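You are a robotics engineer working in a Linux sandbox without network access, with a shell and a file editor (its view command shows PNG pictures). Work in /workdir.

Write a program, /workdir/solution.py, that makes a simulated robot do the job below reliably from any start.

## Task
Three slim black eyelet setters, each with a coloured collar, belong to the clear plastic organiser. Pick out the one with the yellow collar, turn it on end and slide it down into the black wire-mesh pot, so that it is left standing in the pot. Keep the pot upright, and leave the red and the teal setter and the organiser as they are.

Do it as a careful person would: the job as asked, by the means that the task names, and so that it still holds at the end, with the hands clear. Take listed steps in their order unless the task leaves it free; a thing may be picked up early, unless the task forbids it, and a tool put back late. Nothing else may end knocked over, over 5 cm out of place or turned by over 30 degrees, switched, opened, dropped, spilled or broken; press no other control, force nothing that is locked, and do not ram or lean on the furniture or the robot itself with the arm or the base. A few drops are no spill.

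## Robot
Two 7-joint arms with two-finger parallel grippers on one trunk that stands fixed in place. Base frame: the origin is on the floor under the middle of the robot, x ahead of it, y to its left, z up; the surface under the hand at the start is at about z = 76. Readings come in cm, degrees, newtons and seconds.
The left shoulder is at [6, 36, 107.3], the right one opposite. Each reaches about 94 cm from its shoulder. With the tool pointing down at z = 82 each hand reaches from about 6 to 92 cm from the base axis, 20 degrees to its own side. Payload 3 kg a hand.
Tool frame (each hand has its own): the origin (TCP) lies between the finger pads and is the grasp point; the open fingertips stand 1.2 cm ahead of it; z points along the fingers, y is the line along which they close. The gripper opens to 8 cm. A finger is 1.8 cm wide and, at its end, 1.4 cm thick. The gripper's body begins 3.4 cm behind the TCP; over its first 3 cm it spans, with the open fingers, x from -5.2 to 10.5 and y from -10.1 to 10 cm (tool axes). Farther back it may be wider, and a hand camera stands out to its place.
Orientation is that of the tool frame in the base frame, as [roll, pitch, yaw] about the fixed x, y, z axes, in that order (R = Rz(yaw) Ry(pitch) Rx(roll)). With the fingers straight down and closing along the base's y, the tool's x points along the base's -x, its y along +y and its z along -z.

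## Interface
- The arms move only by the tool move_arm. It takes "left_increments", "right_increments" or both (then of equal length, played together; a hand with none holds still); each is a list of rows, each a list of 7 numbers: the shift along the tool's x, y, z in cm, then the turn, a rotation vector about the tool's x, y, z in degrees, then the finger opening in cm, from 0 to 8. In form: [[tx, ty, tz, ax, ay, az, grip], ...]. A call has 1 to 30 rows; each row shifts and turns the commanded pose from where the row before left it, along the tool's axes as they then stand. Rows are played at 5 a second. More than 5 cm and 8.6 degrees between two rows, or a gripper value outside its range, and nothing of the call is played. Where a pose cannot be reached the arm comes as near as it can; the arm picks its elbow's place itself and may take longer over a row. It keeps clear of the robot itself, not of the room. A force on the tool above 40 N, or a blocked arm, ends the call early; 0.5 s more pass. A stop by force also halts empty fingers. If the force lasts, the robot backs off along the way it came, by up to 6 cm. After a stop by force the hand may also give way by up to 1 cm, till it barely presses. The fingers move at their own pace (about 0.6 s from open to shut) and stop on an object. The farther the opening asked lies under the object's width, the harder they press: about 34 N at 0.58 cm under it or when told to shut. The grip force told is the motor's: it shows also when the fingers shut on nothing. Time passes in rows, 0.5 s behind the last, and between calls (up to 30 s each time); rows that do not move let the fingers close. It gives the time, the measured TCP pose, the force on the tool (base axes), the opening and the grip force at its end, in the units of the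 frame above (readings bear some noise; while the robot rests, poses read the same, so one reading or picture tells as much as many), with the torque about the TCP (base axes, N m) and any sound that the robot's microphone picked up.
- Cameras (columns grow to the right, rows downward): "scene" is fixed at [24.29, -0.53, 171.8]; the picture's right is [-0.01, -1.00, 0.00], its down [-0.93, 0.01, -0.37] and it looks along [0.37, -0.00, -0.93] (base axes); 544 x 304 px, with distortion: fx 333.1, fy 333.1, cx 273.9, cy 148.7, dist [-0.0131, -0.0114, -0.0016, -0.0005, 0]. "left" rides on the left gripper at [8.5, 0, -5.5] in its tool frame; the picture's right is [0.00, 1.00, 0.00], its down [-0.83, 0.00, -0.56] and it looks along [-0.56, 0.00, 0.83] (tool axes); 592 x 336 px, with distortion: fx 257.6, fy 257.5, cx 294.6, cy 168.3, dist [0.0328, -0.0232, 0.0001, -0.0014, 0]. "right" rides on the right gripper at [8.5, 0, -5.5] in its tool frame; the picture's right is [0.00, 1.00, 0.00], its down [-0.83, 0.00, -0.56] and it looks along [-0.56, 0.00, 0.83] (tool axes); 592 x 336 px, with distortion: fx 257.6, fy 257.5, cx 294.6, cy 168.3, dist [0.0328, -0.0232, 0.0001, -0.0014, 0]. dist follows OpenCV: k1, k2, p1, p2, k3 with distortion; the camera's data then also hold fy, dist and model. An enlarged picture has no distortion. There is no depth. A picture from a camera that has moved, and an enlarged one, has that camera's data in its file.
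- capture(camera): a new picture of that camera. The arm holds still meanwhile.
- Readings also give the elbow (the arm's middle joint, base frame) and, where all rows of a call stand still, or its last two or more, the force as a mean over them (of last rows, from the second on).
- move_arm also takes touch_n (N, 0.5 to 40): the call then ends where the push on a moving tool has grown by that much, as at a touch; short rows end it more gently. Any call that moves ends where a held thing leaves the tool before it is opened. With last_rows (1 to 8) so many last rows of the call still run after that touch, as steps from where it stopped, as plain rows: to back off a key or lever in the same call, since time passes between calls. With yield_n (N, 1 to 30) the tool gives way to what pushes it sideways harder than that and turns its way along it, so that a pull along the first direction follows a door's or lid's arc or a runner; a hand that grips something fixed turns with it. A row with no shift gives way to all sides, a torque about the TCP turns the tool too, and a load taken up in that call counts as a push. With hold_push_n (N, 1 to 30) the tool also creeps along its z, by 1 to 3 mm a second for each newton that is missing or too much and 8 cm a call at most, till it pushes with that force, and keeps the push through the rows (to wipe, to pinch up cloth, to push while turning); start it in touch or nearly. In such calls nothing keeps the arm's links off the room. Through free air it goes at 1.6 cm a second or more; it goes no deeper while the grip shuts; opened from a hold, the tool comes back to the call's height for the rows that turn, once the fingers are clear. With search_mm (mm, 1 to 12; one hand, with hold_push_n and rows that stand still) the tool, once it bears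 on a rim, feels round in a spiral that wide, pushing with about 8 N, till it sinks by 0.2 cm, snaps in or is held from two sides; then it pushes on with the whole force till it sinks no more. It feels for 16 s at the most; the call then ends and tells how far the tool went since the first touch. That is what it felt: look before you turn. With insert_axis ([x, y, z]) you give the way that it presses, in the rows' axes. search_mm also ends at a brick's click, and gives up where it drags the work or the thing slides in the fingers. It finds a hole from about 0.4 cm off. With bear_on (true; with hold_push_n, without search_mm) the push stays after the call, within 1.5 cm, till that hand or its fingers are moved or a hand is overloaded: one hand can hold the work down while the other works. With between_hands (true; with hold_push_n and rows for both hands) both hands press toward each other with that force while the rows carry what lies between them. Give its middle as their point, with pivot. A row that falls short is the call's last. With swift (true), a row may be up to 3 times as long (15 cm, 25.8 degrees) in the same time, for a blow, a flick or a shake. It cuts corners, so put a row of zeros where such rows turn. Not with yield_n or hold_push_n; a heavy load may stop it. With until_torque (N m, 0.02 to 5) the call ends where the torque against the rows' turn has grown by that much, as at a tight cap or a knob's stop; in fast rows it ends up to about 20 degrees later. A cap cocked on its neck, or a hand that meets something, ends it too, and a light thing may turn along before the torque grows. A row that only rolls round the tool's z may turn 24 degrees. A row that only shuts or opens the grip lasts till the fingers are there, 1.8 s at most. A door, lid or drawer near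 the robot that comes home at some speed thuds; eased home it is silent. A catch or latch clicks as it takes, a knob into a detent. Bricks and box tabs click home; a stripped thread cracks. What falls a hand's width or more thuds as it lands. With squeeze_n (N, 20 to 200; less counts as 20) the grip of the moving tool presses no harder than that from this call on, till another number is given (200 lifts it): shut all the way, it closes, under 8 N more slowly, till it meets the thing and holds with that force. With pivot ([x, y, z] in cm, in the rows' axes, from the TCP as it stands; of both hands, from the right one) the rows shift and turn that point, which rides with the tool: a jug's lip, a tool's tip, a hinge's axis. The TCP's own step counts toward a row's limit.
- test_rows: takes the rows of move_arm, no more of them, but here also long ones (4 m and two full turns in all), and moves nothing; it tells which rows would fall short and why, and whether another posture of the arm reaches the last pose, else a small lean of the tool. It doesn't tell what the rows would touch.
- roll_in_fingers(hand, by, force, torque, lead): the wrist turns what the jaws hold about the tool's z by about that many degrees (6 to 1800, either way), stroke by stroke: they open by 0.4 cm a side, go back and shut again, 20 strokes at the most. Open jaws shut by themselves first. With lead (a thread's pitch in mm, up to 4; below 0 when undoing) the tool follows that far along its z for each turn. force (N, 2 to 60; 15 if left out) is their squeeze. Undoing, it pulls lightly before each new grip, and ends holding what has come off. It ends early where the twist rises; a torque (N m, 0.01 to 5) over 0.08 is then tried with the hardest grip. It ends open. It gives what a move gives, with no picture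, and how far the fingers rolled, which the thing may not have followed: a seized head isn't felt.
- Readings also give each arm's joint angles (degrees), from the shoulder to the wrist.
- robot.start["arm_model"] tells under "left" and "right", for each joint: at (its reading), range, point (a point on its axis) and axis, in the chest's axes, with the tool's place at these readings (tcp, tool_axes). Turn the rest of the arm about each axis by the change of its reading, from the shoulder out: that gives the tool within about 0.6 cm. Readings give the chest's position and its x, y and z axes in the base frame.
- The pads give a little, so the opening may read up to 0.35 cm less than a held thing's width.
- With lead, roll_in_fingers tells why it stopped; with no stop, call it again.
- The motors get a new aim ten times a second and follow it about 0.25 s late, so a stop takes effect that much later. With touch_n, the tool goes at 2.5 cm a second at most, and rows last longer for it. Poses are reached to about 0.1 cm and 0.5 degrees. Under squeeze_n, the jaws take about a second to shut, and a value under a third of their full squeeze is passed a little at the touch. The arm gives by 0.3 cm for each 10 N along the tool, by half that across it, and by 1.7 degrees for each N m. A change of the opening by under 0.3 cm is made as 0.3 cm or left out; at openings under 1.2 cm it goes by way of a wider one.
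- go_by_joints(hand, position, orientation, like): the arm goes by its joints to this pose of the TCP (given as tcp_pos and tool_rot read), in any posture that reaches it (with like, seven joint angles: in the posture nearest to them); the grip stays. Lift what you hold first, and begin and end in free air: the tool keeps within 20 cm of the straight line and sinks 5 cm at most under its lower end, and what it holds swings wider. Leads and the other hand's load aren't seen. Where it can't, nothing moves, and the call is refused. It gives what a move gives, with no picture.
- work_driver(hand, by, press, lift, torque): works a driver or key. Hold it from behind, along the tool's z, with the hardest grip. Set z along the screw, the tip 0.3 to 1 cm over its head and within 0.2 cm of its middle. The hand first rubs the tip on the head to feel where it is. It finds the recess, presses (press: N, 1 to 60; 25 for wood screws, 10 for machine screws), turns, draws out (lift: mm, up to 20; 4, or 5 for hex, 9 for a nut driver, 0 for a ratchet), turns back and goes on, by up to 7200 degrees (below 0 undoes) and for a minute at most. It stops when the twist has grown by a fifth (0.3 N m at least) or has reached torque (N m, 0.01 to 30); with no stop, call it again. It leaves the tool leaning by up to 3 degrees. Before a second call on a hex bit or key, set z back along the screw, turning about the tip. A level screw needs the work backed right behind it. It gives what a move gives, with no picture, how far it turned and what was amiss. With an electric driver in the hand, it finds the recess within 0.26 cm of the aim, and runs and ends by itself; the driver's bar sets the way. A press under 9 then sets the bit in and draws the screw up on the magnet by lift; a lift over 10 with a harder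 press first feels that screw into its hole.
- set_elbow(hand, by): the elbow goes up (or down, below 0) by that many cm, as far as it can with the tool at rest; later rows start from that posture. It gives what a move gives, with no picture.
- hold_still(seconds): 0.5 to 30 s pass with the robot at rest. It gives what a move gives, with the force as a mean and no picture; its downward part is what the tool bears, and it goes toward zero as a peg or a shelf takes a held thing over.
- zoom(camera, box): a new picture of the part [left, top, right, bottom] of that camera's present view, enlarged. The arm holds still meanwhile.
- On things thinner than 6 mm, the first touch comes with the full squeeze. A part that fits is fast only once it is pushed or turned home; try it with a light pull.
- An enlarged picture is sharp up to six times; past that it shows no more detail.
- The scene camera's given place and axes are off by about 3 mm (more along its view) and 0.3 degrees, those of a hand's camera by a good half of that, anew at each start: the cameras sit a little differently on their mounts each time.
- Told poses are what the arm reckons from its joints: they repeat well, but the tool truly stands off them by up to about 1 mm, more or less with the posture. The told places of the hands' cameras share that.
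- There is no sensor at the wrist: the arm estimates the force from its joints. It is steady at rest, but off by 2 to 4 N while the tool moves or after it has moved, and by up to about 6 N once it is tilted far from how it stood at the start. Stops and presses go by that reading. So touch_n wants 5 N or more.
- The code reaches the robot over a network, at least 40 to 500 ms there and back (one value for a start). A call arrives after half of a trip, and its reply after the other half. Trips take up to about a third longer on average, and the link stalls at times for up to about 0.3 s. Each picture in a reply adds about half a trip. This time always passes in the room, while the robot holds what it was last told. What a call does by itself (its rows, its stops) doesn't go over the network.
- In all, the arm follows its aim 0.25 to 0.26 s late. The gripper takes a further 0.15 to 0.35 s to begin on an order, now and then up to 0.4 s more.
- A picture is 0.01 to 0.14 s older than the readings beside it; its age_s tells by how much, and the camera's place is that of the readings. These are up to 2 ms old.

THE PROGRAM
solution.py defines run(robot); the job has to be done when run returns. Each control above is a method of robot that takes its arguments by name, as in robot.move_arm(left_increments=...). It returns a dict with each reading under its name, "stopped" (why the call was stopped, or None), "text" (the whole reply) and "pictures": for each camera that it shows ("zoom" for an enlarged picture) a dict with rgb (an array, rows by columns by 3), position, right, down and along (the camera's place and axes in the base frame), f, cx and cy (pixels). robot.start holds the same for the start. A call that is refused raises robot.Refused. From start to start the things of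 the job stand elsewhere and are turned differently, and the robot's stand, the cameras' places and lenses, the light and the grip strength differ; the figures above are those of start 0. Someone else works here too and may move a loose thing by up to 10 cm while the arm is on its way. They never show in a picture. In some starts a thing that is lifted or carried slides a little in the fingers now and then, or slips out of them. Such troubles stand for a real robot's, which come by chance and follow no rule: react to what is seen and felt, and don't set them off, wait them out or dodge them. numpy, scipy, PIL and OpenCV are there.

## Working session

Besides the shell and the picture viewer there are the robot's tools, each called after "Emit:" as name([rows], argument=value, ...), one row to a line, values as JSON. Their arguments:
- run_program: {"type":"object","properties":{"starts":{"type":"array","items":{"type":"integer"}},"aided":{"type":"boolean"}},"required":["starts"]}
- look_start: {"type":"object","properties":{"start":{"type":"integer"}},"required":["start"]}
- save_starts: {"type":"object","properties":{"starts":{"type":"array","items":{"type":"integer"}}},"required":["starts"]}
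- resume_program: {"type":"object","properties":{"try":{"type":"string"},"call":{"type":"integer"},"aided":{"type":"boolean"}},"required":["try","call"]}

Start 0 reads:
time_s: 0.0
left_tcp_pos: [54.84, 25.88, 117.28]
left_tool_rot: [180.0, 0.0, 179.9]
left_ft_force: [0.0, 0.0, 0.0]
left_moment: [0.0, 0.0, 0.0]
left_grip_width: 8.01
left_grip_force: 0.0
left_joint angles: [5.9, -11.4, 5.3, 116.3, 1.1, 75.0, 10.8]
left_elbow: [7.69, 35.1, 139.89]
right_tcp_pos: [52.4, -22.94, 110.65]
right_tool_rot: [-180.0, -0.1, -180.0]
right_ft_force: [0.0, 0.0, 0.0]
right_moment: [0.0, 0.0, 0.0]
right_grip_width: 8.01
right_grip_force: 0.0
right_joint angles: [8.1, -12.8, 7.2, 127.4, 1.7, 65.3, 14.3]
right_elbow: [6.8, -34.81, 139.9]
chest position: [-0.01, -0.01, 107.32]
chest axes: [[1.0, -0.0002, 0.0], [0.0002, 1.0, 0.0], [0.0, 0.0, 1.0]]
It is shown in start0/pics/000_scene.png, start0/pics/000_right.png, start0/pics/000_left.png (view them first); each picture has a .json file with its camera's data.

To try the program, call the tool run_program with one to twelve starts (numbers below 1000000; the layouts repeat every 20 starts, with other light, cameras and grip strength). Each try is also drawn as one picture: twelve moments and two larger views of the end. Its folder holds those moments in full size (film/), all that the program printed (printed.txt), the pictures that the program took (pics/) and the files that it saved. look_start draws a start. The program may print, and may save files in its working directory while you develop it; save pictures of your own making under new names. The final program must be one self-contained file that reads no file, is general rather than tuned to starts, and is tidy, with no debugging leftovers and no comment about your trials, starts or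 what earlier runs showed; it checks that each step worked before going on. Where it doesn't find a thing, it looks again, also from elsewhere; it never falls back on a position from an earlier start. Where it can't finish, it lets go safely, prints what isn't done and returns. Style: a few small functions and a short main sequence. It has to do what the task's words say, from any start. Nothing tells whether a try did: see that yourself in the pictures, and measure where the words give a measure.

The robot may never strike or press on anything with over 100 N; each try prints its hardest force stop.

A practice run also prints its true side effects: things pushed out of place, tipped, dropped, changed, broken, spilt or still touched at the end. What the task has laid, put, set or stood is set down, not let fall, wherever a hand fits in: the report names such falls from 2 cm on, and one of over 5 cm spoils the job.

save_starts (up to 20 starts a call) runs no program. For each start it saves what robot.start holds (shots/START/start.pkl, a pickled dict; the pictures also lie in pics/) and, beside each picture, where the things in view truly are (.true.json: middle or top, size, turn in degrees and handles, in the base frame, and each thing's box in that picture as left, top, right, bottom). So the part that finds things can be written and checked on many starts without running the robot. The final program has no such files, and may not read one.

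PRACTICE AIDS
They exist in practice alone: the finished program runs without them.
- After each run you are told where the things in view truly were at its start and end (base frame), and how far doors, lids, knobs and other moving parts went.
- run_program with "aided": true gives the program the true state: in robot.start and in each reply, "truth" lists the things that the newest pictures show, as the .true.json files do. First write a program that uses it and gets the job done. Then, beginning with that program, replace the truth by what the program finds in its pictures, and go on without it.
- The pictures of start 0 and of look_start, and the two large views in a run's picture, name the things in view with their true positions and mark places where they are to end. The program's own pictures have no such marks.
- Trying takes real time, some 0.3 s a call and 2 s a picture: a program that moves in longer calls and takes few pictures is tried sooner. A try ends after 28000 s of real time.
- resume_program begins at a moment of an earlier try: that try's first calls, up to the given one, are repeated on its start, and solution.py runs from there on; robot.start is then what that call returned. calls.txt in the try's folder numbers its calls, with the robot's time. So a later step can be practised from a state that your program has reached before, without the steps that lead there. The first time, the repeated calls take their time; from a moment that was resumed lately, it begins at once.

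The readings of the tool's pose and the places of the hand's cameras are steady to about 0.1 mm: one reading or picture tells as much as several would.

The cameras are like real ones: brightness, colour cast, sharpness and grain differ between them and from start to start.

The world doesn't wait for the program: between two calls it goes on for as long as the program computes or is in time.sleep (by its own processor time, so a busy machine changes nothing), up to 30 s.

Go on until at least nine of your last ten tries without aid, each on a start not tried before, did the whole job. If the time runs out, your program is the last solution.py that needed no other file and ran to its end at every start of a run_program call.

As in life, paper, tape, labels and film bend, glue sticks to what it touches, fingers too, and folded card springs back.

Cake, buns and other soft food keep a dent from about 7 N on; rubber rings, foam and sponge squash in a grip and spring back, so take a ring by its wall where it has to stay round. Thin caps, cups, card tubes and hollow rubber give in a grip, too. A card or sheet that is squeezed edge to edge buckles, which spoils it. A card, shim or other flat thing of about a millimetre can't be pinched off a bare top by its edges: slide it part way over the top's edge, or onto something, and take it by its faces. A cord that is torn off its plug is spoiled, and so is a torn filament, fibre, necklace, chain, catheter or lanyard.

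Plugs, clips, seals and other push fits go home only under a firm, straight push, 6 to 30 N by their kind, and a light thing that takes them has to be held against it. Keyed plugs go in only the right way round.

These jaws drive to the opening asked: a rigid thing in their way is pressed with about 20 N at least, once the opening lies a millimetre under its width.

```bash
cd /workdir; ls -laR . | head -50; cat start0/pics/*.json; nproc; free -g; python3 -c "import cv2, scipy, numpy; print(cv2.__version__, scipy.__version__, numpy.__version__)"
```

```text
.:
total 16
drwxr-xr-x  4 agent agent 4096 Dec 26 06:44 .
drwxr-xr-x 22 root  root  4096 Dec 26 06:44 ..
drwxr-xr-x  2 agent agent 4096 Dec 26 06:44 pics
drwxr-xr-x  3 agent agent 4096 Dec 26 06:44 start0

./pics:
total 8
drwxr-xr-x 2 agent agent 4096 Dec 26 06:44 .
drwxr-xr-x 4 agent agent 4096 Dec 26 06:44 ..

./start0:
total 12
drwxr-xr-x 3 agent agent 4096 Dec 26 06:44 .
drwxr-xr-x 4 agent agent 4096 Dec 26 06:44 ..
drwxr-xr-x 2 agent agent 4096 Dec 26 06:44 pics

./start0/pics:
total 880
drwxr-xr-x 2 agent agent   4096 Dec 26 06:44 .
drwxr-xr-x 3 agent agent   4096 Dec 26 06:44 ..
-rw-r--r-- 1 agent agent    274 Jan  1  1970 000_left.json
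-rw-r--r-- 1 agent agent 289824 Jan  1  1970 000_left.png
-rw-r--r-- 1 agent agent    274 Jan  1  1970 000_right.json
-rw-r--r-- 1 agent agent 325778 Jan  1  1970 000_right.png
-rw-r--r-- 1 agent agent    277 Jan  1  1970 000_scene.json
-rw-r--r-- 1 agent agent 260636 Jan  1  1970 000_scene.png
{"position": [46.36, 25.84, 122.71], "right": [0.0021, 1.0, -0.0005], "down": [0.8265, -0.0015, 0.5628], "along": [0.5628, -0.0016, -0.8265], "f": 257.6, "cx": 294.6, "cy": 168.3, "fy": 257.5, "dist": [0.0328, -0.0232, 0.0001, -0.0014, 0], "model": "radial", "age_s": 0.039}{"position": [43.88, -22.88, 116.23], "right": [0.0013, 1.0, -0.001], "down": [0.8277, -0.0005, 0.5612], "along": [0.5612, -0.0015, -0.8277], "f": 257.6, "cx": 294.6, "cy": 168.3, "fy": 257.5, "dist": [0.0328, -0.0232, 0.0001, -0.0014, 0], "model": "radial", "age_s": 0.037}{"position": [24.29, -0.53, 171.8], "right": [-0.0101, -0.9999, 0.0], "down": [-0.9275, 0.0094, -0.3738], "along": [0.3738, -0.0038, -0.9275], "f": 333.1, "cx": 273.9, "cy": 148.7, "fy": 333.1, "dist": [-0.0131, -0.0114, -0.0016, -0.0005, 0], "model": "radial", "age_s": 0.066}2
               total        used        free      shared  buff/cache   available
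Mem:               3           0           3           0           0           3
Swap:              0           0           0
4.12.0 1.16.1 2.3.5
```

View /workdir/start0/pics/000_scene.png

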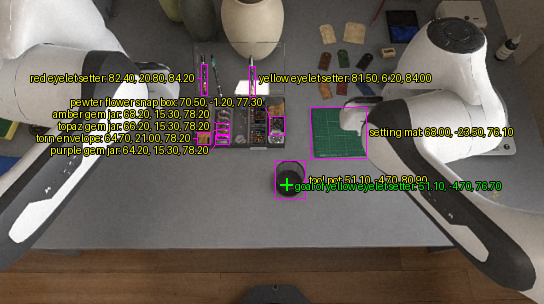

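View /workdir/start0/pics/000_right.png

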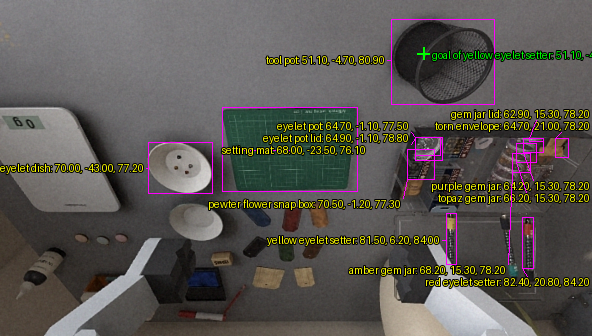

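View /workdir/start0/pics/000_left.png

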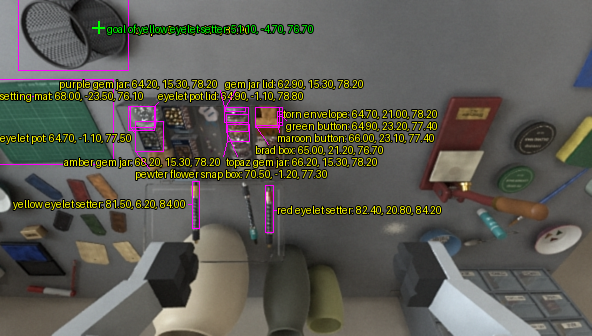

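Emit:
save_starts(starts=[0,1,2,3,4,5,6,7,8,9,10,11,12,13,14,15,16,17,18,19])

```text
shots/0: start.pkl, pics/000_scene.true.json, pics/000_right.true.json, pics/000_left.true.json
shots/1: start.pkl, pics/000_scene.true.json, pics/000_right.true.json, pics/000_left.true.json
shots/2: start.pkl, pics/000_scene.true.json, pics/000_right.true.json, pics/000_left.true.json
shots/3: start.pkl, pics/000_scene.true.json, pics/000_right.true.json, pics/000_left.true.json
shots/4: start.pkl, pics/000_scene.true.json, pics/000_right.true.json, pics/000_left.true.json
shots/5: start.pkl, pics/000_scene.true.json, pics/000_right.true.json, pics/000_left.true.json
shots/6: start.pkl, pics/000_scene.true.json, pics/000_right.true.json, pics/000_left.true.json
shots/7: start.pkl, pics/000_scene.true.json, pics/000_right.true.json, pics/000_left.true.json
shots/8: start.pkl, pics/000_scene.true.json, pics/000_right.true.json, pics/000_left.true.json
shots/9: start.pkl, pics/000_scene.true.json, pics/000_right.true.json, pics/000_left.true.json
shots/10: start.pkl, pics/000_scene.true.json, pics/000_right.true.json, pics/000_left.true.json
shots/11: start.pkl, pics/000_scene.true.json, pics/000_right.true.json, pics/000_left.true.json
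shots/12: start.pkl, pics/000_scene.true.json, pics/000_right.true.json, pics/000_left.true.json
shots/13: start.pkl, pics/000_scene.true.json, pics/000_right.true.json, pics/000_left.true.json
shots/14: start.pkl, pics/000_scene.true.json, pics/000_right.true.json, pics/000_left.true.json
shots/15: start.pkl, pics/000_scene.true.json, pics/000_right.true.json, pics/000_left.true.json
shots/16: start.pkl, pics/000_scene.true.json, pics/000_right.true.json, pics/000_left.true.json
shots/17: start.pkl, pics/000_scene.true.json, pics/000_right.true.json, pics/000_left.true.json
shots/18: start.pkl, pics/000_scene.true.json, pics/000_right.true.json, pics/000_left.true.json
shots/19: start.pkl, pics/000_scene.true.json, pics/000_right.true.json, pics/000_left.true.json
```

```bash
cd /workdir; ls -R shots/0; python3 - <<'E'
import json,pickle
for c in ['scene','left']:
    d=json.load(open(f'shots/0/pics/000_{c}.true.json'))
    print(json.dumps(d)[:5000]);print()
s=pickle.load(open('shots/0/start.pkl','rb'))
for k,v in s.items():
    if k=='pictures':
        for c,p in v.items(): print(c,{a:(b if a!='rgb' else b.shape) for a,b in p.items()})
    else: print(k,':',v)
E
```

```text
shots/0:
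pics
start.pkl

shots/0/pics:
000_left.json
000_left.png
000_left.true.json
000_right.json
000_right.png
000_right.true.json
000_scene.json
000_scene.png
000_scene.true.json
{"time_s": 0.0, "things": [{"name": "yellow eyelet setter", "centre": [81.5, 6.2, 84.0], "size": [1.4, 1.4, 9.3], "yaw": -90.0, "tilt": 57, "foot_top_z": [80.9, 87.1], "box": [249, 66, 255, 96]}, {"name": "tool pot", "centre": [51.1, -4.7, 80.9], "size": [8.0, 8.0, 9.8], "yaw": -84.0, "tilt": 0, "foot_top_z": [76.0, 85.8], "box": [275, 160, 305, 198]}, {"name": "setting mat", "centre": [68.0, -23.5, 76.1], "size": [21.8, 16.8, 0.3], "yaw": -89.0, "tilt": 0, "foot_top_z": [76.0, 76.3], "box": [310, 107, 366, 158]}, {"name": "eyelet pot lid", "centre": [64.9, -1.1, 78.8], "size": [4.8, 5.4, 0.5], "yaw": -90.0, "tilt": 0, "foot_top_z": [78.6, 79.1]}, {"name": "torn envelope", "centre": [64.7, 21.0, 78.2], "size": [4.4, 4.7, 0.9], "yaw": -90.0, "tilt": 0, "foot_top_z": [77.7, 78.6], "box": [197, 132, 210, 144]}, {"name": "green button", "centre": [64.9, 23.2, 77.4], "size": [1.0, 1.0, 0.3], "yaw": -70.0, "tilt": 0, "foot_top_z": [77.2, 77.5]}, {"name": "gem jar lid", "centre": [62.9, 15.3, 78.2], "size": [3.9, 3.9, 1.0], "yaw": -90.0, "tilt": 90, "foot_top_z": [76.2, 80.1]}, {"name": "maroon button", "centre": [66.0, 23.1, 77.4], "size": [1.1, 1.1, 0.5], "yaw": -70.0, "tilt": 0, "foot_top_z": [77.2, 77.7]}, {"name": "purple gem jar", "centre": [64.2, 15.3, 78.2], "size": [3.9, 3.9, 2.3], "yaw": -90.0, "tilt": 90, "foot_top_z": [76.2, 80.1], "box": [215, 135, 229, 144]}, {"name": "eyelet pot", "centre": [64.7, -1.1, 77.5], "size": [4.5, 4.5, 2.7], "yaw": -90.0, "tilt": 0, "foot_top_z": [76.2, 78.9]}, {"name": "brad box", "centre": [65.0, 21.2, 76.7], "size": [5.0, 5.1, 1.0], "yaw": -90.0, "tilt": 0, "foot_top_z":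 [76.2, 77.2]}, {"name": "topaz gem jar", "centre": [66.2, 15.3, 78.2], "size": [3.9, 3.9, 2.3], "yaw": -90.0, "tilt": 90, "foot_top_z": [76.2, 80.1], "box": [216, 129, 229, 139]}, {"name": "amber gem jar", "centre": [68.2, 15.3, 78.2], "size": [3.9, 3.9, 2.3], "yaw": -90.0, "tilt": 90, "foot_top_z": [76.2, 80.1], "box": [216, 123, 229, 134]}, {"name": "eyelet dish", "centre": [70.0, -43.0, 77.2], "size": [11.0, 11.0, 2.4], "yaw": -90.0, "tilt": 0, "foot_top_z": [76.0, 78.4]}, {"name": "red eyelet setter", "centre": [82.4, 20.8, 84.2], "size": [1.4, 1.4, 9.4], "yaw": -90.0, "tilt": 54, "foot_top_z": [80.9, 87.5], "box": [201, 64, 207, 95]}, {"name": "pewter flower snap box", "centre": [70.5, -1.2, 77.3], "size": [4.8, 7.0, 2.2], "yaw": -90.0, "tilt": 0, "foot_top_z": [76.2, 78.3], "box": [269, 116, 284, 135]}]}

{"time_s": 0.0, "things": [{"name": "yellow eyelet setter", "centre": [81.5, 6.2, 84.0], "size": [1.4, 1.4, 9.3], "yaw": -90.0, "tilt": 57, "foot_top_z": [80.9, 87.1], "box": [192, 181, 199, 228]}, {"name": "tool pot", "centre": [51.1, -4.7, 80.9], "size": [8.0, 8.0, 9.8], "yaw": -84.0, "tilt": 0, "foot_top_z": [76.0, 85.8], "box": [18, -4, 128, 70]}, {"name": "setting mat", "centre": [68.0, -23.5, 76.1], "size": [21.8, 16.8, 0.3], "yaw": -89.0, "tilt": 0, "foot_top_z": [76.0, 76.3], "box": [-15, 79, 113, 164]}, {"name": "eyelet pot lid", "centre": [64.9, -1.1, 78.8], "size": [4.8, 5.4, 0.5], "yaw": -90.0, "tilt": 0, "foot_top_z": [78.6, 79.1], "box": [128, 106, 154, 130]}, {"name": "torn envelope", "centre": [64.7, 21.0, 78.2], "size": [4.4, 4.7, 0.9], "yaw": -90.0, "tilt": 0, "foot_top_z": [77.7, 78.6], "box": [255, 107, 279, 127]}, {"name": "green button", "centre": [64.9, 23.2, 77.4], "size": [1.0, 1.0, 0.3], "yaw": -70.0, "tilt": 0, "foot_top_z": [77.2, 77.5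], "box": [277, 111, 282, 116]}, {"name": "gem jar lid", "centre": [62.9, 15.3, 78.2], "size": [3.9, 3.9, 1.0], "yaw": -90.0, "tilt": 90, "foot_top_z": [76.2, 80.1], "box": [225, 107, 245, 111]}, {"name": "maroon button", "centre": [66.0, 23.1, 77.4], "size": [1.1, 1.1, 0.5], "yaw": -70.0, "tilt": 0, "foot_top_z": [77.2, 77.7], "box": [277, 116, 282, 122]}, {"name": "purple gem jar", "centre": [64.2, 15.3, 78.2], "size": [3.9, 3.9, 2.3], "yaw": -90.0, "tilt": 90, "foot_top_z": [76.2, 80.1], "box": [224, 107, 248, 122]}, {"name": "eyelet pot", "centre": [64.7, -1.1, 77.5], "size": [4.5, 4.5, 2.7], "yaw": -90.0, "tilt": 0, "foot_top_z": [76.2, 78.9], "box": [130, 106, 155, 127]}, {"name": "brad box", "centre": [65.0, 21.2, 76.7], "size": [5.0, 5.1, 1.0], "yaw": -90.0, "tilt": 0, "foot_top_z": [76.2, 77.2], "box": [255, 107, 282, 125]}, {"name": "topaz gem jar", "centre": [66.2, 15.3, 78.2], "size": [3.9, 3.9, 2.3], "yaw": -90.0, "tilt": 90, "foot_top_z": [76.2, 80.1], "box": [226, 114, 248, 131]}, {"name": "amber gem jar", "centre": [68.2, 15.3, 78.2], "size": [3.9, 3.9, 2.3], "yaw": -90.0, "tilt": 90, "foot_top_z": [76.2, 80.1], "box": [227, 124, 249, 141]}, {"name": "eyelet dish", "centre": [70.0, -43.0, 77.2], "size": [11.0, 11.0, 2.4], "yaw": -90.0, "tilt": 0, "foot_top_z": [76.0, 78.4]}, {"name": "red eyelet setter", "centre": [82.4, 20.8, 84.2], "size": [1.4, 1.4, 9.4], "yaw": -90.0, "tilt": 54, "foot_top_z": [80.9, 87.5], "box": [265, 185, 273, 232]}, {"name": "pewter flower snap box", "centre": [70.5, -1.2, 77.3], "size": [4.8, 7.0, 2.2], "yaw": -90.0, "tilt": 0, "foot_top_z": [76.2, 78.3], "box": [135, 121, 163, 151]}]}

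stopped : None
text : time_s: 0.0
left_tcp_pos: [54.84, 25.88, 117.28]
left_tool_rot: [180.0, 0.0, 179.9]
left_ft_force: [0.0, 0.0, 0.0]
left_moment: [0.0, 0.0, 0.0]
left_grip_width: 8.01
left_grip_force: 0.0
left_joint angles: [5.9, -11.4, 5.3, 116.3, 1.1, 75.0, 10.8]
left_elbow: [7.69, 35.1, 139.89]
right_tcp_pos: [52.4, -22.94, 110.65]
right_tool_rot: [-180.0, -0.1, -180.0]
right_ft_force: [0.0, 0.0, 0.0]
right_moment: [0.0, 0.0, 0.0]
right_grip_width: 8.01
right_grip_force: 0.0
right_joint angles: [8.1, -12.8, 7.2, 127.4, 1.7, 65.3, 14.3]
right_elbow: [6.8, -34.81, 139.9]
chest position: [-0.01, -0.01, 107.32]
chest axes: [[1.0, -0.0002, 0.0], [0.0002, 1.0, 0.0], [0.0, 0.0, 1.0]]
time_s : 0.0
left_tcp_pos : [54.84, 25.88, 117.28]
left_tool_rot : [180.0, 0.0, 179.9]
left_ft_force : [0.0, 0.0, 0.0]
left_moment : [0.0, 0.0, 0.0]
left_grip_width : 8.01
left_grip_force : 0.0
left_joint angles : [5.9, -11.4, 5.3, 116.3, 1.1, 75.0, 10.8]
left_elbow : [7.69, 35.1, 139.89]
right_tcp_pos : [52.4, -22.94, 110.65]
right_tool_rot : [-180.0, -0.1, -180.0]
right_ft_force : [0.0, 0.0, 0.0]
right_moment : [0.0, 0.0, 0.0]
right_grip_width : 8.01
right_grip_force : 0.0
right_joint angles : [8.1, -12.8, 7.2, 127.4, 1.7, 65.3, 14.3]
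right_elbow : [6.8, -34.81, 139.9]
chest position : [-0.01, -0.01, 107.32]
chest axes : [[1.0, -0.0002, 0.0], [0.0002, 1.0, 0.0], [0.0, 0.0, 1.0]]
scene {'position': array([ 24.29,  -0.53, 171.8 ]), 'right': array([-0.0101, -0.9999,  0.    ]), 'down': array([-0.9275,  0.0094, -0.3738]), 'along': array([ 0.3738, -0.0038, -0.9275]), 'f': 333.1, 'cx': 273.9, 'cy': 148.7, 'fy': 333.1, 'dist': array([-0.0131, -0.0114, -0.0016, -0.0005,  0.    ]), 'model': 'radial', 'age_s': 0.066, 'rgb': (304, 544, 3)}
right {'position': array([ 43.88, -22.88, 116.23]), 'right': array([ 0.0013,  1.    , -0.001 ]), 'down': array([ 8.277e-01, -5.000e-04,  5.612e-01]), 'along': array([ 0.5612, -0.0015, -0.8277]), 'f': 257.6, 'cx': 294.6, 'cy': 168.3, 'fy': 257.5, 'dist': array([ 0.0328, -0.0232,  0.0001, -0.0014,  0.    ]), 'model': 'radial', 'age_s': 0.037, 'rgb': (336, 592, 3)}
left {'position': array([ 46.36,  25.84, 122.71]), 'right': array([ 2.1e-03,  1.0e+00, -5.0e-04]), 'down': array([ 0.8265, -0.0015,  0.5628]), 'along': array([ 0.5628, -0.0016, -0.8265]), 'f': 257.6, 'cx': 294.6, 'cy': 168.3, 'fy': 257.5, 'dist': array([ 0.0328, -0.0232,  0.0001, -0.0014,  0.    ]), 'model': 'radial', 'age_s': 0.039, 'rgb': (336, 592, 3)}
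arm_model : {'left': {'at': [5.91, -11.43, 5.28, 116.32, 1.08, 75.05, 10.76], 'range': [[-164.0, 164.0], [-99.0, 99.0], [-164.0, 164.0], [6.0, 174.0], [-164.0, 164.0], [-33.0, 179.0], [-209.0, 119.0]], 'point': [[6.0, 36.0, 0.0], [6.0, 36.0, 0.0], [-0.23, 36.64, 30.97], [7.7, 35.06, 32.6], [46.2, 27.56, 30.68], [46.2, 27.56, 30.68], [54.85, 25.9, 19.98]], 'axis': [[0.0, 0.0, -1.0], [0.1029, 0.9947, 0.0], [0.1972, -0.0204, -0.9802], [0.1922, 0.9812, 0.0182], [-0.9491, 0.1811, 0.2576], [0.1874, 0.9823, 0.0], [-0.0003, 0.0001, 1.0]], 'slides': [False, False, False, False, False, False, False], 'tcp': [54.86, 25.9, 9.98], 'tool_axes': [[-1.0, 0.0008, -0.0003], [0.0008, 1.0, -0.0001], [0.0003, -0.0001, -1.0]]}, 'right': {'at': [8.05, -12.79, 7.19, 127.44, 1.75, 65.35, 14.34], 'range': [[-164.0, 164.0], [-99.0, 99.0], [-164.0, 164.0], [6.0, 174.0], [-164.0, 164.0], [-33.0, 179.0], [-209.0, 119.0]], 'point': [[6.0, -36.0, 0.0], [6.0, -36.0, 0.0], [-0.92, -36.98, 30.82], [6.83, -34.84, 32.63], [43.9, -25.11, 24.04], [43.9, -25.11, 24.04], [52.41, -22.93, 13.33]], 'axis': [[0.0, 0.0, 1.0], [-0.14, 0.9901, 0.0], [-0.2191, -0.031, 0.9752], [-0.2598, 0.9653, -0.0277], [0.8799, 0.2248, -0.4186], [-0.2476, 0.9689, 0.0], [-0.0016, -0.0004, -1.0]], 'slides': [False, False, False, False, False, False, False], 'tcp': [52.4, -22.94, 3.33], 'tool_axes': [[-1.0, 0.0001, 0.0016], [0.0001, 1.0, -0.0004], [-0.0016, -0.0004, -1.0]]}}
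```

```bash
cd /workdir; python3 - <<'E'
import json,pickle,cv2,numpy as np
for i in range(20):
    T={}
    for c in ['scene','left','right']:
        for t in json.load(open(f'shots/{i}/pics/000_{c}.true.json'))['things']: T[t['name']]=t
    s=pickle.load(open(f'shots/{i}/start.pkl','rb'))
    print(i, s['left_tcp_pos'],s['right_tcp_pos'],s['chest position'],s['pictures']['scene']['position'])
    for n,t in T.items():
        if 'setter' in n or n=='tool pot' or 'organ' in n: print('   ',n,t['centre'],t['size'],t['yaw'],t['tilt'],t['foot_top_z'])
ims=[cv2.imread(f'shots/{i}/pics/000_scene.png') for i in range(20)]
print([i.shape for i in ims])
import os; os.makedirs('v',exist_ok=True)
for k in range(2):
    rows=[np.hstack([cv2.resize(ims[k*9+r*3+c],(544,304)) for c in range(3)]) for r in range(3)]
    cv2.imwrite(f'v/scenes{k}.png',np.vstack(rows))
E
```

```text
0 [54.84, 25.88, 117.28] [52.4, -22.94, 110.65] [-0.01, -0.01, 107.32] [ 24.29  -0.53 171.8 ]
    yellow eyelet setter [81.5, 6.2, 84.0] [1.4, 1.4, 9.3] -90.0 57 [80.9, 87.1]
    tool pot [51.1, -4.7, 80.9] [8.0, 8.0, 9.8] -84.0 0 [76.0, 85.8]
    red eyelet setter [82.4, 20.8, 84.2] [1.4, 1.4, 9.4] -90.0 54 [80.9, 87.5]
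1 [50.7, 15.68, 114.7] [56.84, -30.03, 108.49] [0.0, -0.01, 107.31] [ 57.29  19.82 176.3 ]
    yellow eyelet setter [86.5, 1.2, 84.0] [1.4, 1.4, 9.3] -90.0 57 [80.9, 87.1]
    tool pot [54.0, -27.4, 80.9] [8.0, 8.0, 9.8] -34.0 0 [76.0, 85.8]
2 [60.3, 29.94, 112.74] [50.2, -20.01, 111.18] [-0.0, -0.0, 107.3] [ 66.97  20.05 179.94]
    yellow eyelet setter [81.5, 6.2, 84.0] [1.4, 1.4, 9.3] -90.0 57 [80.9, 87.1]
    tool pot [42.5, -3.0, 80.9] [8.0, 8.0, 9.8] 17.0 0 [76.0, 85.8]
    red eyelet setter [82.4, 20.8, 84.2] [1.4, 1.4, 9.4] -90.0 54 [80.9, 87.5]Traceback (most recent call last):
  File "<stdin>", line 9, in <module>
KeyError: 'size'
```

View /workdir/v/scenes0.png

```text
The path /workdir/v/scenes0.png does not exist. Please provide a valid path.
```

View /workdir/v/scenes1.png

```text
The path /workdir/v/scenes1.png does not exist. Please provide a valid path.
```

```bash
cd /workdir; python3 - <<'E'
import json,pickle,cv2,numpy as np
for i in range(20):
    T={}
    for c in ['scene','left','right']:
        for t in json.load(open(f'shots/{i}/pics/000_{c}.true.json'))['things']: T[t['name']]=t
    s=pickle.load(open(f'shots/{i}/start.pkl','rb'))
    print(i, s['left_tcp_pos'],s['right_tcp_pos'],s['chest position'],s['pictures']['scene']['position'])
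    for n,t in T.items():
        if 'setter' in n or n=='tool pot' or 'organ' in n: print('   ',{k:v for k,v in t.items() if k!='box'})
ims=[cv2.imread(f'shots/{i}/pics/000_scene.png') for i in range(20)]
print([i.shape for i in ims])
import os; os.makedirs('v',exist_ok=True)
for k in range(2):
    rows=[np.hstack([cv2.resize(ims[k*9+r*3+c],(544,304)) for c in range(3)]) for r in range(3)]
    cv2.imwrite(f'v/scenes{k}.png',np.vstack(rows))
E
```

```text
0 [54.84, 25.88, 117.28] [52.4, -22.94, 110.65] [-0.01, -0.01, 107.32] [ 24.29  -0.53 171.8 ]
    {'name': 'yellow eyelet setter', 'centre': [81.5, 6.2, 84.0], 'size': [1.4, 1.4, 9.3], 'yaw': -90.0, 'tilt': 57, 'foot_top_z': [80.9, 87.1]}
    {'name': 'tool pot', 'centre': [51.1, -4.7, 80.9], 'size': [8.0, 8.0, 9.8], 'yaw': -84.0, 'tilt': 0, 'foot_top_z': [76.0, 85.8]}
    {'name': 'red eyelet setter', 'centre': [82.4, 20.8, 84.2], 'size': [1.4, 1.4, 9.4], 'yaw': -90.0, 'tilt': 54, 'foot_top_z': [80.9, 87.5]}
1 [50.7, 15.68, 114.7] [56.84, -30.03, 108.49] [0.0, -0.01, 107.31] [ 57.29  19.82 176.3 ]
    {'name': 'yellow eyelet setter', 'centre': [86.5, 1.2, 84.0], 'size': [1.4, 1.4, 9.3], 'yaw': -90.0, 'tilt': 57, 'foot_top_z': [80.9, 87.1]}
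    {'name': 'tool pot', 'centre': [54.0, -27.4, 80.9], 'size': [8.0, 8.0, 9.8], 'yaw': -34.0, 'tilt': 0, 'foot_top_z': [76.0, 85.8]}
2 [60.3, 29.94, 112.74] [50.2, -20.01, 111.18] [-0.0, -0.0, 107.3] [ 66.97  20.05 179.94]
    {'name': 'yellow eyelet setter', 'centre': [81.5, 6.2, 84.0], 'size': [1.4, 1.4, 9.3], 'yaw': -90.0, 'tilt': 57, 'foot_top_z': [80.9, 87.1]}
    {'name': 'tool pot', 'centre': [42.5, -3.0, 80.9], 'size': [8.0, 8.0, 9.8], 'yaw': 17.0, 'tilt': 0, 'foot_top_z': [76.0, 85.8]}
    {'name': 'red eyelet setter', 'centre': [82.4, 20.8, 84.2], 'size': [1.4, 1.4, 9.4], 'yaw': -90.0, 'tilt': 54, 'foot_top_z': [80.9, 87.5]}
    {'name': 'red setter grip', 'centre': [86.0, 20.9, 86.8], 'handles': [[87.3, 20.9, 87.7]], 'moves': 'slides', 'axis': [0.81, 0.01, 0.59], 'now': -0.0, 'shut_open': [0.0, 4.0]}
    {'name': 'teal setter grip', 'centre': [80.5, 16.5, 83.3], 'handles': [[79.3, 16.2, 82.5]], 'moves': 'slides', 'axis': [-0.82, -0.19, -0.54], 'now': -0.0, 'shut_open': [0.0, 4.0]}
    {'name': 'teal eyelet setter', 'centre': [84.3, 17.3, 85.8], 'size': [1.4, 1.4, 9.6], 'yaw': 99.0, 'tilt': 123, 'foot_top_z': [82.6, 89.1]}
3 [54.45, 17.78, 113.25] [48.37, -30.34, 111.98] [0.01, 0.01, 107.3] [ 48.82 -16.72 180.52]
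    {'name': 'yellow eyelet setter', 'centre': [81.5, 6.2, 84.0], 'size': [1.4, 1.4, 9.3], 'yaw': -90.0, 'tilt': 57, 'foot_top_z': [80.9, 87.1]}
    {'name': 'tool pot', 'centre': [46.5, -18.4, 80.9], 'size': [8.0, 8.0, 9.8], 'yaw': 77.0, 'tilt': 0, 'foot_top_z': [76.0, 85.8]}
    {'name': 'bead organiser', 'centre': [70.1, 10.0, 78.7], 'size': [28.0, 16.4, 5.4], 'yaw': -90.0, 'tilt': 0, 'foot_top_z': [76.0, 81.4]}
    {'name': 'teal setter grip', 'centre': [80.5, 16.5, 83.3], 'handles': [[79.3, 16.2, 82.5]], 'moves': 'slides', 'axis': [-0.82, -0.19, -0.54], 'now': -0.0, 'shut_open': [0.0, 4.0]}
4 [53.69, 9.39, 110.38] [44.28, -32.53, 114.45] [-0.0, -0.01, 107.3] [ 41.86  -6.54 180.48]
    {'name': 'yellow eyelet setter', 'centre': [76.5, 1.2, 84.0], 'size': [1.4, 1.4, 9.3], 'yaw': -90.0, 'tilt': 57, 'foot_top_z': [80.9, 87.1]}
    {'name': 'tool pot', 'centre': [42.3, -23.0, 80.9], 'size': [8.0, 8.0, 9.8], 'yaw': 80.0, 'tilt': 0, 'foot_top_z': [76.0, 85.8]}
    {'name': 'bead organiser', 'centre': [65.1, 5.0, 78.7], 'size': [28.0, 16.4, 5.4], 'yaw': -90.0, 'tilt': 0, 'foot_top_z': [76.0, 81.4]}
    {'name': 'teal setter grip', 'centre': [75.5, 11.5, 83.3], 'handles': [[74.3, 11.2, 82.5]], 'moves': 'slides', 'axis': [-0.82, -0.19, -0.54], 'now': -0.0, 'shut_open': [0.0, 4.0]}
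5 [56.53, 22.89, 115.15] [59.77, -20.29, 111.97] [-0.0, -0.01, 107.31] [ 47.89   8.88 176.95]
    {'name': 'yellow eyelet setter', 'centre': [81.5, 11.2, 84.0], 'size': [1.4, 1.4, 9.3], 'yaw': -90.0, 'tilt': 57, 'foot_top_z': [80.9, 87.1]}
    {'name': 'tool pot', 'centre': [52.8, -1.1, 80.9], 'size': [8.0, 8.0, 9.8], 'yaw': 13.0, 'tilt': 0, 'foot_top_z': [76.0, 85.8]}
    {'name': 'teal setter grip', 'centre': [80.5, 21.5, 83.3], 'handles': [[79.3, 21.2, 82.5]], 'moves': 'slides', 'axis': [-0.82, -0.19, -0.54], 'now': -0.0, 'shut_open': [0.0, 4.0]}
    {'name': 'red eyelet setter', 'centre': [82.4, 25.8, 84.2], 'size': [1.4, 1.4, 9.4], 'yaw': -90.0, 'tilt': 54, 'foot_top_z': [80.9, 87.5]}
    {'name': 'bead organiser', 'centre': [70.1, 15.0, 78.7], 'size': [28.0, 16.4, 5.4], 'yaw': -90.0, 'tilt': 0, 'foot_top_z': [76.0, 81.4]}
6 [57.61, 28.36, 110.96] [55.82, -20.98, 113.54] [0.0, 0.0, 107.3] [ 23.64   5.61 171.32]
    {'name': 'yellow eyelet setter', 'centre': [76.5, 6.2, 84.0], 'size': [1.4, 1.4, 9.3], 'yaw': -90.0, 'tilt': 57, 'foot_top_z': [80.9, 87.1]}
    {'name': 'tool pot', 'centre': [49.9, -3.5, 80.9], 'size': [8.0, 8.0, 9.8], 'yaw': 158.0, 'tilt': 0, 'foot_top_z': [76.0, 85.8]}
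    {'name': 'red eyelet setter', 'centre': [77.4, 20.8, 84.2], 'size': [1.4, 1.4, 9.4], 'yaw': -90.0, 'tilt': 54, 'foot_top_z': [80.9, 87.5]}
    {'name': 'red setter grip', 'centre': [81.0, 20.9, 86.8], 'handles': [[82.3, 20.9, 87.7]], 'moves': 'slides', 'axis': [0.81, 0.01, 0.59], 'now': -0.0, 'shut_open': [0.0, 4.0]}
    {'name': 'teal eyelet setter', 'centre': [79.3, 17.3, 85.8], 'size': [1.4, 1.4, 9.6], 'yaw': 99.0, 'tilt': 123, 'foot_top_z': [82.6, 89.1]}
    {'name': 'teal setter grip', 'centre': [75.5, 16.5, 83.3], 'handles': [[74.3, 16.2, 82.5]], 'moves': 'slides', 'axis': [-0.82, -0.19, -0.54], 'now': -0.0, 'shut_open': [0.0, 4.0]}
7 [55.47, 19.19, 108.95] [50.86, -32.02, 114.96] [0.01, 0.01, 107.31] [ 79.82 -13.06 174.5 ]
    {'name': 'yellow eyelet setter', 'centre': [81.5, 1.2, 84.0], 'size': [1.4, 1.4, 9.3], 'yaw': -90.0, 'tilt': 57, 'foot_top_z': [80.9, 87.1]}
    {'name': 'tool pot', 'centre': [49.5, -12.0, 80.9], 'size': [8.0, 8.0, 9.8], 'yaw': 61.0, 'tilt': 0, 'foot_top_z': [76.0, 85.8]}
8 [58.35, 17.4, 112.99] [57.66, -32.96, 111.67] [-0.01, 0.01, 107.32] [ 69.28  15.31 176.68]
    {'name': 'yellow eyelet setter', 'centre': [81.5, 1.2, 84.0], 'size': [1.4, 1.4, 9.3], 'yaw': -90.0, 'tilt': 57, 'foot_top_z': [80.9, 87.1]}
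    {'name': 'tool pot', 'centre': [43.1, -13.8, 80.9], 'size': [8.0, 8.0, 9.8], 'yaw': 76.0, 'tilt': 0, 'foot_top_z': [76.0, 85.8]}
    {'name': 'red eyelet setter', 'centre': [82.4, 15.9, 84.2], 'size': [1.4, 1.4, 9.4], 'yaw': -90.0, 'tilt': 54, 'foot_top_z': [80.9, 87.5]}
    {'name': 'teal setter grip', 'centre': [80.5, 11.5, 83.3], 'handles': [[79.3, 11.2, 82.5]], 'moves': 'slides', 'axis': [-0.82, -0.19, -0.54], 'now': -0.0, 'shut_open': [0.0, 4.0]}
    {'name': 'teal eyelet setter', 'centre': [84.3, 12.4, 85.8], 'size': [1.4, 1.4, 9.6], 'yaw': 99.0, 'tilt': 123, 'foot_top_z': [82.6, 89.1]}
9 [60.61, 17.66, 107.28] [58.02, -27.0, 114.37] [0.01, 0.01, 107.27] [ 51.41 -11.78 182.  ]
    {'name': 'yellow eyelet setter', 'centre': [81.5, 6.2, 84.0], 'size': [1.4, 1.4, 9.3], 'yaw': -90.0, 'tilt': 57, 'foot_top_z': [80.9, 87.1]}
    {'name': 'tool pot', 'centre': [43.4, -13.8, 80.9], 'size': [8.0, 8.0, 9.8], 'yaw': 162.0, 'tilt': 0, 'foot_top_z': [76.0, 85.8]}
    {'name': 'teal setter grip', 'centre': [80.5, 16.5, 83.3], 'handles': [[79.3, 16.2, 82.5]], 'moves': 'slides', 'axis': [-0.82, -0.19, -0.54], 'now': -0.0, 'shut_open': [0.0, 4.0]}
10 [51.82, 14.75, 111.94] [52.28, -26.08, 115.99] [-0.01, -0.02, 107.29] [ 34.9   -6.79 173.76]
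    {'name': 'yellow eyelet setter', 'centre': [86.5, 6.2, 84.0], 'size': [1.4, 1.4, 9.3], 'yaw': -90.0, 'tilt': 57, 'foot_top_z': [80.9, 87.1]}
    {'name': 'tool pot', 'centre': [57.7, -12.5, 80.9], 'size': [8.0, 8.0, 9.8], 'yaw': 96.0, 'tilt': 0, 'foot_top_z': [76.0, 85.8]}
    {'name': 'bead organiser', 'centre': [75.1, 10.0, 78.7], 'size': [28.0, 16.4, 5.4], 'yaw': -90.0, 'tilt': 0, 'foot_top_z': [76.0, 81.4]}
11 [56.55, 22.24, 111.33] [47.71, -31.77, 112.23] [0.0, -0.01, 107.31] [ 58.8    0.4  176.98]
    {'name': 'yellow eyelet setter', 'centre': [76.5, 1.2, 84.0], 'size': [1.4, 1.4, 9.3], 'yaw': -90.0, 'tilt': 57, 'foot_top_z': [80.9, 87.1]}
    {'name': 'tool pot', 'centre': [48.7, -14.6, 80.9], 'size': [8.0, 8.0, 9.8], 'yaw': -18.0, 'tilt': 0, 'foot_top_z': [76.0, 85.8]}
    {'name': 'red eyelet setter', 'centre': [77.4, 15.8, 84.2], 'size': [1.4, 1.4, 9.4], 'yaw': -90.0, 'tilt': 54, 'foot_top_z': [80.9, 87.5]}
    {'name': 'red setter grip', 'centre': [81.0, 15.9, 86.8], 'handles': [[82.3, 15.9, 87.7]], 'moves': 'slides', 'axis': [0.81, 0.01, 0.59], 'now': -0.0, 'shut_open': [0.0, 4.0]}
    {'name': 'teal setter grip', 'centre': [75.5, 11.5, 83.3], 'handles': [[74.3, 11.2, 82.5]], 'moves': 'slides', 'axis': [-0.82, -0.19, -0.54], 'now': -0.0, 'shut_open': [0.0, 4.0]}
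    {'name': 'teal eyelet setter', 'centre': [79.3, 12.3, 85.8], 'size': [1.4, 1.4, 9.6], 'yaw': 99.0, 'tilt': 123, 'foot_top_z': [82.6, 89.1]}
12 [64.92, 22.89, 117.03] [50.17, -29.02, 113.03] [-0.02, -0.01, 107.31] [ 41.02   0.77 181.34]
    {'name': 'yellow eyelet setter', 'centre': [76.5, 6.2, 84.0], 'size': [1.4, 1.4, 9.3], 'yaw': -90.0, 'tilt': 57, 'foot_top_z': [80.9, 87.1]}
    {'name': 'tool pot', 'centre': [38.9, -10.2, 80.9], 'size': [8.0, 8.0, 9.8], 'yaw': -95.0, 'tilt': 0, 'foot_top_z': [76.0, 85.8]}
    {'name': 'red setter grip', 'centre': [81.0, 20.9, 86.8], 'handles': [[82.2, 20.9, 87.7]], 'moves': 'slides', 'axis': [0.81, 0.01, 0.59], 'now': -0.0, 'shut_open': [0.0, 4.0]}
    {'name': 'teal eyelet setter', 'centre': [79.3, 17.4, 85.8], 'size': [1.4, 1.4, 9.6], 'yaw': 99.0, 'tilt': 123, 'foot_top_z': [82.6, 89.1]}
    {'name': 'red eyelet setter', 'centre': [77.4, 20.9, 84.2], 'size': [1.4, 1.4, 9.4], 'yaw': -90.0, 'tilt': 54, 'foot_top_z': [80.9, 87.5]}
    {'name': 'teal setter grip', 'centre': [75.5, 16.5, 83.3], 'handles': [[74.3, 16.2, 82.5]], 'moves': 'slides', 'axis': [-0.82, -0.19, -0.54], 'now': -0.0, 'shut_open': [0.0, 4.0]}
    {'name': 'organiser lid', 'centre': [80.1, 9.9, 85.4], 'handles': [[86.3, 9.9, 90.3]], 'moves': 'turns', 'axis': [0.0, 1.0, 0.0], 'pivot': [73.0, 10.0, 81.3], 'now': 144.1, 'shut_open': [0.0, 144.0]}
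    {'name': 'yellow setter grip', 'centre': [80.2, 6.3, 86.5], 'handles': [[81.5, 6.3, 87.3]], 'moves': 'slides', 'axis': [0.84, 0.01, 0.55], 'now': -0.0, 'shut_open': [0.0, 4.0]}
13 [63.08, 18.98, 113.08] [59.07, -30.43, 107.03] [-0.0, 0.01, 107.29] [ 48.91   7.18 179.9 ]
    {'name': 'yellow eyelet setter', 'centre': [86.5, 6.2, 84.0], 'size': [1.4, 1.4, 9.3], 'yaw': -90.0, 'tilt': 57, 'foot_top_z': [80.9, 87.1]}
    {'name': 'tool pot', 'centre': [50.9, -13.3, 80.9], 'size': [8.0, 8.0, 9.8], 'yaw': 151.0, 'tilt': 0, 'foot_top_z': [76.0, 85.8]}
    {'name': 'teal setter grip', 'centre': [85.5, 16.5, 83.3], 'handles': [[84.3, 16.2, 82.5]], 'moves': 'slides', 'axis': [-0.82, -0.19, -0.54], 'now': -0.0, 'shut_open': [0.0, 4.0]}
    {'name': 'red eyelet setter', 'centre': [87.4, 20.8, 84.2], 'size': [1.4, 1.4, 9.4], 'yaw': -90.0, 'tilt': 54, 'foot_top_z': [80.9, 87.5]}
14 [65.81, 10.69, 111.96] [51.71, -28.16, 112.64] [0.01, -0.0, 107.31] [ 41.79  -8.25 180.57]
    {'name': 'yellow eyelet setter', 'centre': [86.5, 1.2, 84.0], 'size': [1.4, 1.4, 9.3], 'yaw': -90.0, 'tilt': 57, 'foot_top_z': [80.9, 87.1]}
    {'name': 'tool pot', 'centre': [48.7, -20.6, 80.9], 'size': [8.0, 8.0, 9.8], 'yaw': 165.0, 'tilt': 0, 'foot_top_z': [76.0, 85.8]}
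    {'name': 'teal setter grip', 'centre': [85.5, 11.5, 83.3], 'handles': [[84.3, 11.2, 82.5]], 'moves': 'slides', 'axis': [-0.82, -0.19, -0.54], 'now': -0.0, 'shut_open': [0.0, 4.0]}
    {'name': 'teal eyelet setter', 'centre': [89.3, 12.4, 85.8], 'size': [1.4, 1.4, 9.6], 'yaw': 99.0, 'tilt': 123, 'foot_top_z': [82.6, 89.1]}
    {'name': 'red eyelet setter', 'centre': [87.4, 15.9, 84.2], 'size': [1.4, 1.4, 9.4], 'yaw': -90.0, 'tilt': 54, 'foot_top_z': [80.9, 87.5]}
    {'name': 'bead organiser', 'centre': [75.1, 5.0, 78.7], 'size': [28.0, 16.4, 5.4], 'yaw': -90.0, 'tilt': 0, 'foot_top_z': [76.0, 81.4]}
15 [54.44, 34.57, 109.85] [60.4, -19.81, 107.18] [0.02, -0.0, 107.32] [ 32.41  -9.82 180.64]
    {'name': 'yellow eyelet setter', 'centre': [81.5, 11.2, 84.0], 'size': [1.4, 1.4, 9.3], 'yaw': -90.0, 'tilt': 57, 'foot_top_z': [80.9, 87.1]}
    {'name': 'tool pot', 'centre': [38.7, 2.4, 80.9], 'size': [8.0, 8.0, 9.8], 'yaw': 97.0, 'tilt': 0, 'foot_top_z': [76.0, 85.8]}
16 [59.08, 15.76, 116.83] [53.22, -29.76, 114.02] [0.01, 0.01, 107.3] [ 56.27  14.35 216.84]
    {'name': 'yellow eyelet setter', 'centre': [81.5, 6.2, 84.0], 'size': [1.4, 1.4, 9.3], 'yaw': -90.0, 'tilt': 57, 'foot_top_z': [80.9, 87.1]}
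    {'name': 'tool pot', 'centre': [41.3, -17.5, 80.9], 'size': [8.0, 8.0, 9.8], 'yaw': 50.0, 'tilt': 0, 'foot_top_z': [76.0, 85.8]}
    {'name': 'teal setter grip', 'centre': [80.5, 16.5, 83.3], 'handles': [[79.3, 16.2, 82.5]], 'moves': 'slides', 'axis': [-0.82, -0.19, -0.54], 'now': -0.0, 'shut_open': [0.0, 4.0]}
    {'name': 'teal eyelet setter', 'centre': [84.3, 17.4, 85.8], 'size': [1.4, 1.4, 9.6], 'yaw': 99.0, 'tilt': 123, 'foot_top_z': [82.6, 89.1]}
    {'name': 'red eyelet setter', 'centre': [82.4, 20.9, 84.2], 'size': [1.4, 1.4, 9.4], 'yaw': -90.0, 'tilt': 54, 'foot_top_z': [80.9, 87.5]}
    {'name': 'red setter grip', 'centre': [86.0, 20.9, 86.8], 'handles': [[87.2, 20.9, 87.7]], 'moves': 'slides', 'axis': [0.81, 0.01, 0.59], 'now': -0.0, 'shut_open': [0.0, 4.0]}
17 [51.96, 19.58, 112.87] [56.59, -29.99, 116.01] [-0.02, -0.0, 107.3] [ 45.84   2.21 177.2 ]
    {'name': 'yellow eyelet setter', 'centre': [81.5, 6.2, 84.0], 'size': [1.4, 1.4, 9.3], 'yaw': -90.0, 'tilt': 57, 'foot_top_z': [80.9, 87.1]}
    {'name': 'tool pot', 'centre': [52.7, -15.5, 80.9], 'size': [8.0, 8.0, 9.8], 'yaw': -29.0, 'tilt': 0, 'foot_top_z': [76.0, 85.8]}
    {'name': 'bead organiser', 'centre': [70.1, 10.0, 78.7], 'size': [28.0, 16.4, 5.4], 'yaw': -90.0, 'tilt': 0, 'foot_top_z': [76.0, 81.4]}
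18 [63.29, 24.92, 109.42] [56.77, -23.82, 112.97] [0.02, 0.01, 107.3] [ 57.18   3.42 183.64]
    {'name': 'yellow eyelet setter', 'centre': [81.5, 6.2, 84.0], 'size': [1.4, 1.4, 9.3], 'yaw': -90.0, 'tilt': 57, 'foot_top_z': [80.9, 87.1]}
    {'name': 'tool pot', 'centre': [38.3, -3.9, 80.9], 'size': [8.0, 8.0, 9.8], 'yaw': -169.0, 'tilt': 0, 'foot_top_z': [76.0, 85.8]}
    {'name': 'red eyelet setter', 'centre': [82.4, 20.8, 84.2], 'size': [1.4, 1.4, 9.4], 'yaw': -90.0, 'tilt': 54, 'foot_top_z': [80.9, 87.5]}
    {'name': 'red setter grip', 'centre': [86.0, 20.9, 86.8], 'handles': [[87.3, 20.9, 87.7]], 'moves': 'slides', 'axis': [0.81, 0.01, 0.59], 'now': -0.0, 'shut_open': [0.0, 4.0]}
    {'name': 'teal setter grip', 'centre': [80.5, 16.5, 83.3], 'handles': [[79.3, 16.2, 82.5]], 'moves': 'slides', 'axis': [-0.82, -0.19, -0.54], 'now': -0.0, 'shut_open': [0.0, 4.0]}
    {'name': 'teal eyelet setter', 'centre': [84.3, 17.3, 85.8], 'size': [1.4, 1.4, 9.6], 'yaw': 99.0, 'tilt': 123, 'foot_top_z': [82.6, 89.1]}
19 [64.6, 13.43, 117.16] [51.9, -34.04, 116.98] [0.01, 0.01, 107.3] [ 59.53  -3.75 180.83]
    {'name': 'yellow eyelet setter', 'centre': [76.5, 6.2, 84.0], 'size': [1.4, 1.4, 9.3], 'yaw': -90.0, 'tilt': 57, 'foot_top_z': [80.9, 87.1]}
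    {'name': 'tool pot', 'centre': [44.3, -21.0, 80.9], 'size': [8.0, 8.0, 9.8], 'yaw': -104.0, 'tilt': 0, 'foot_top_z': [76.0, 85.8]}
    {'name': 'teal eyelet setter', 'centre': [79.3, 17.4, 85.8], 'size': [1.4, 1.4, 9.6], 'yaw': 99.0, 'tilt': 123, 'foot_top_z': [82.6, 89.1]}
    {'name': 'yellow setter grip', 'centre': [80.2, 6.3, 86.5], 'handles': [[81.5, 6.3, 87.3]], 'moves': 'slides', 'axis': [0.84, 0.01, 0.55], 'now': -0.0, 'shut_open': [0.0, 4.0]}
    {'name': 'red setter grip', 'centre': [81.0, 20.9, 86.8], 'handles': [[82.2, 20.9, 87.7]], 'moves': 'slides', 'axis': [0.81, 0.01, 0.59], 'now': -0.0, 'shut_open': [0.0, 4.0]}
    {'name': 'organiser lid', 'centre': [80.1, 9.9, 85.4], 'handles': [[86.3, 9.9, 90.3]], 'moves': 'turns', 'axis': [0.0, 1.0, 0.0], 'pivot': [73.0, 10.0, 81.3], 'now': 144.1, 'shut_open': [0.0, 144.0]}
    {'name': 'teal setter grip', 'centre': [75.5, 16.5, 83.3], 'handles': [[74.3, 16.2, 82.5]], 'moves': 'slides', 'axis': [-0.82, -0.19, -0.54], 'now': -0.0, 'shut_open': [0.0, 4.0]}
    {'name': 'red eyelet setter', 'centre': [77.4, 20.9, 84.2], 'size': [1.4, 1.4, 9.4], 'yaw': -90.0, 'tilt': 54, 'foot_top_z': [80.9, 87.5]}
    {'name': 'bead organiser', 'centre': [65.1, 10.0, 78.7], 'size': [28.0, 16.4, 5.4], 'yaw': -90.0, 'tilt': 0, 'foot_top_z': [76.0, 81.4]}
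[(304, 544, 3), (304, 544, 3), (304, 544, 3), (304, 544, 3), (304, 544, 3), (304, 544, 3), (304, 544, 3), (304, 544, 3), (304, 544, 3), (304, 544, 3), (304, 544, 3), (304, 544, 3), (304, 544, 3), (304, 544, 3), (304, 544, 3), (304, 544, 3), (304, 544, 3), (304, 544, 3), (304, 544, 3), (304, 544, 3)]
```

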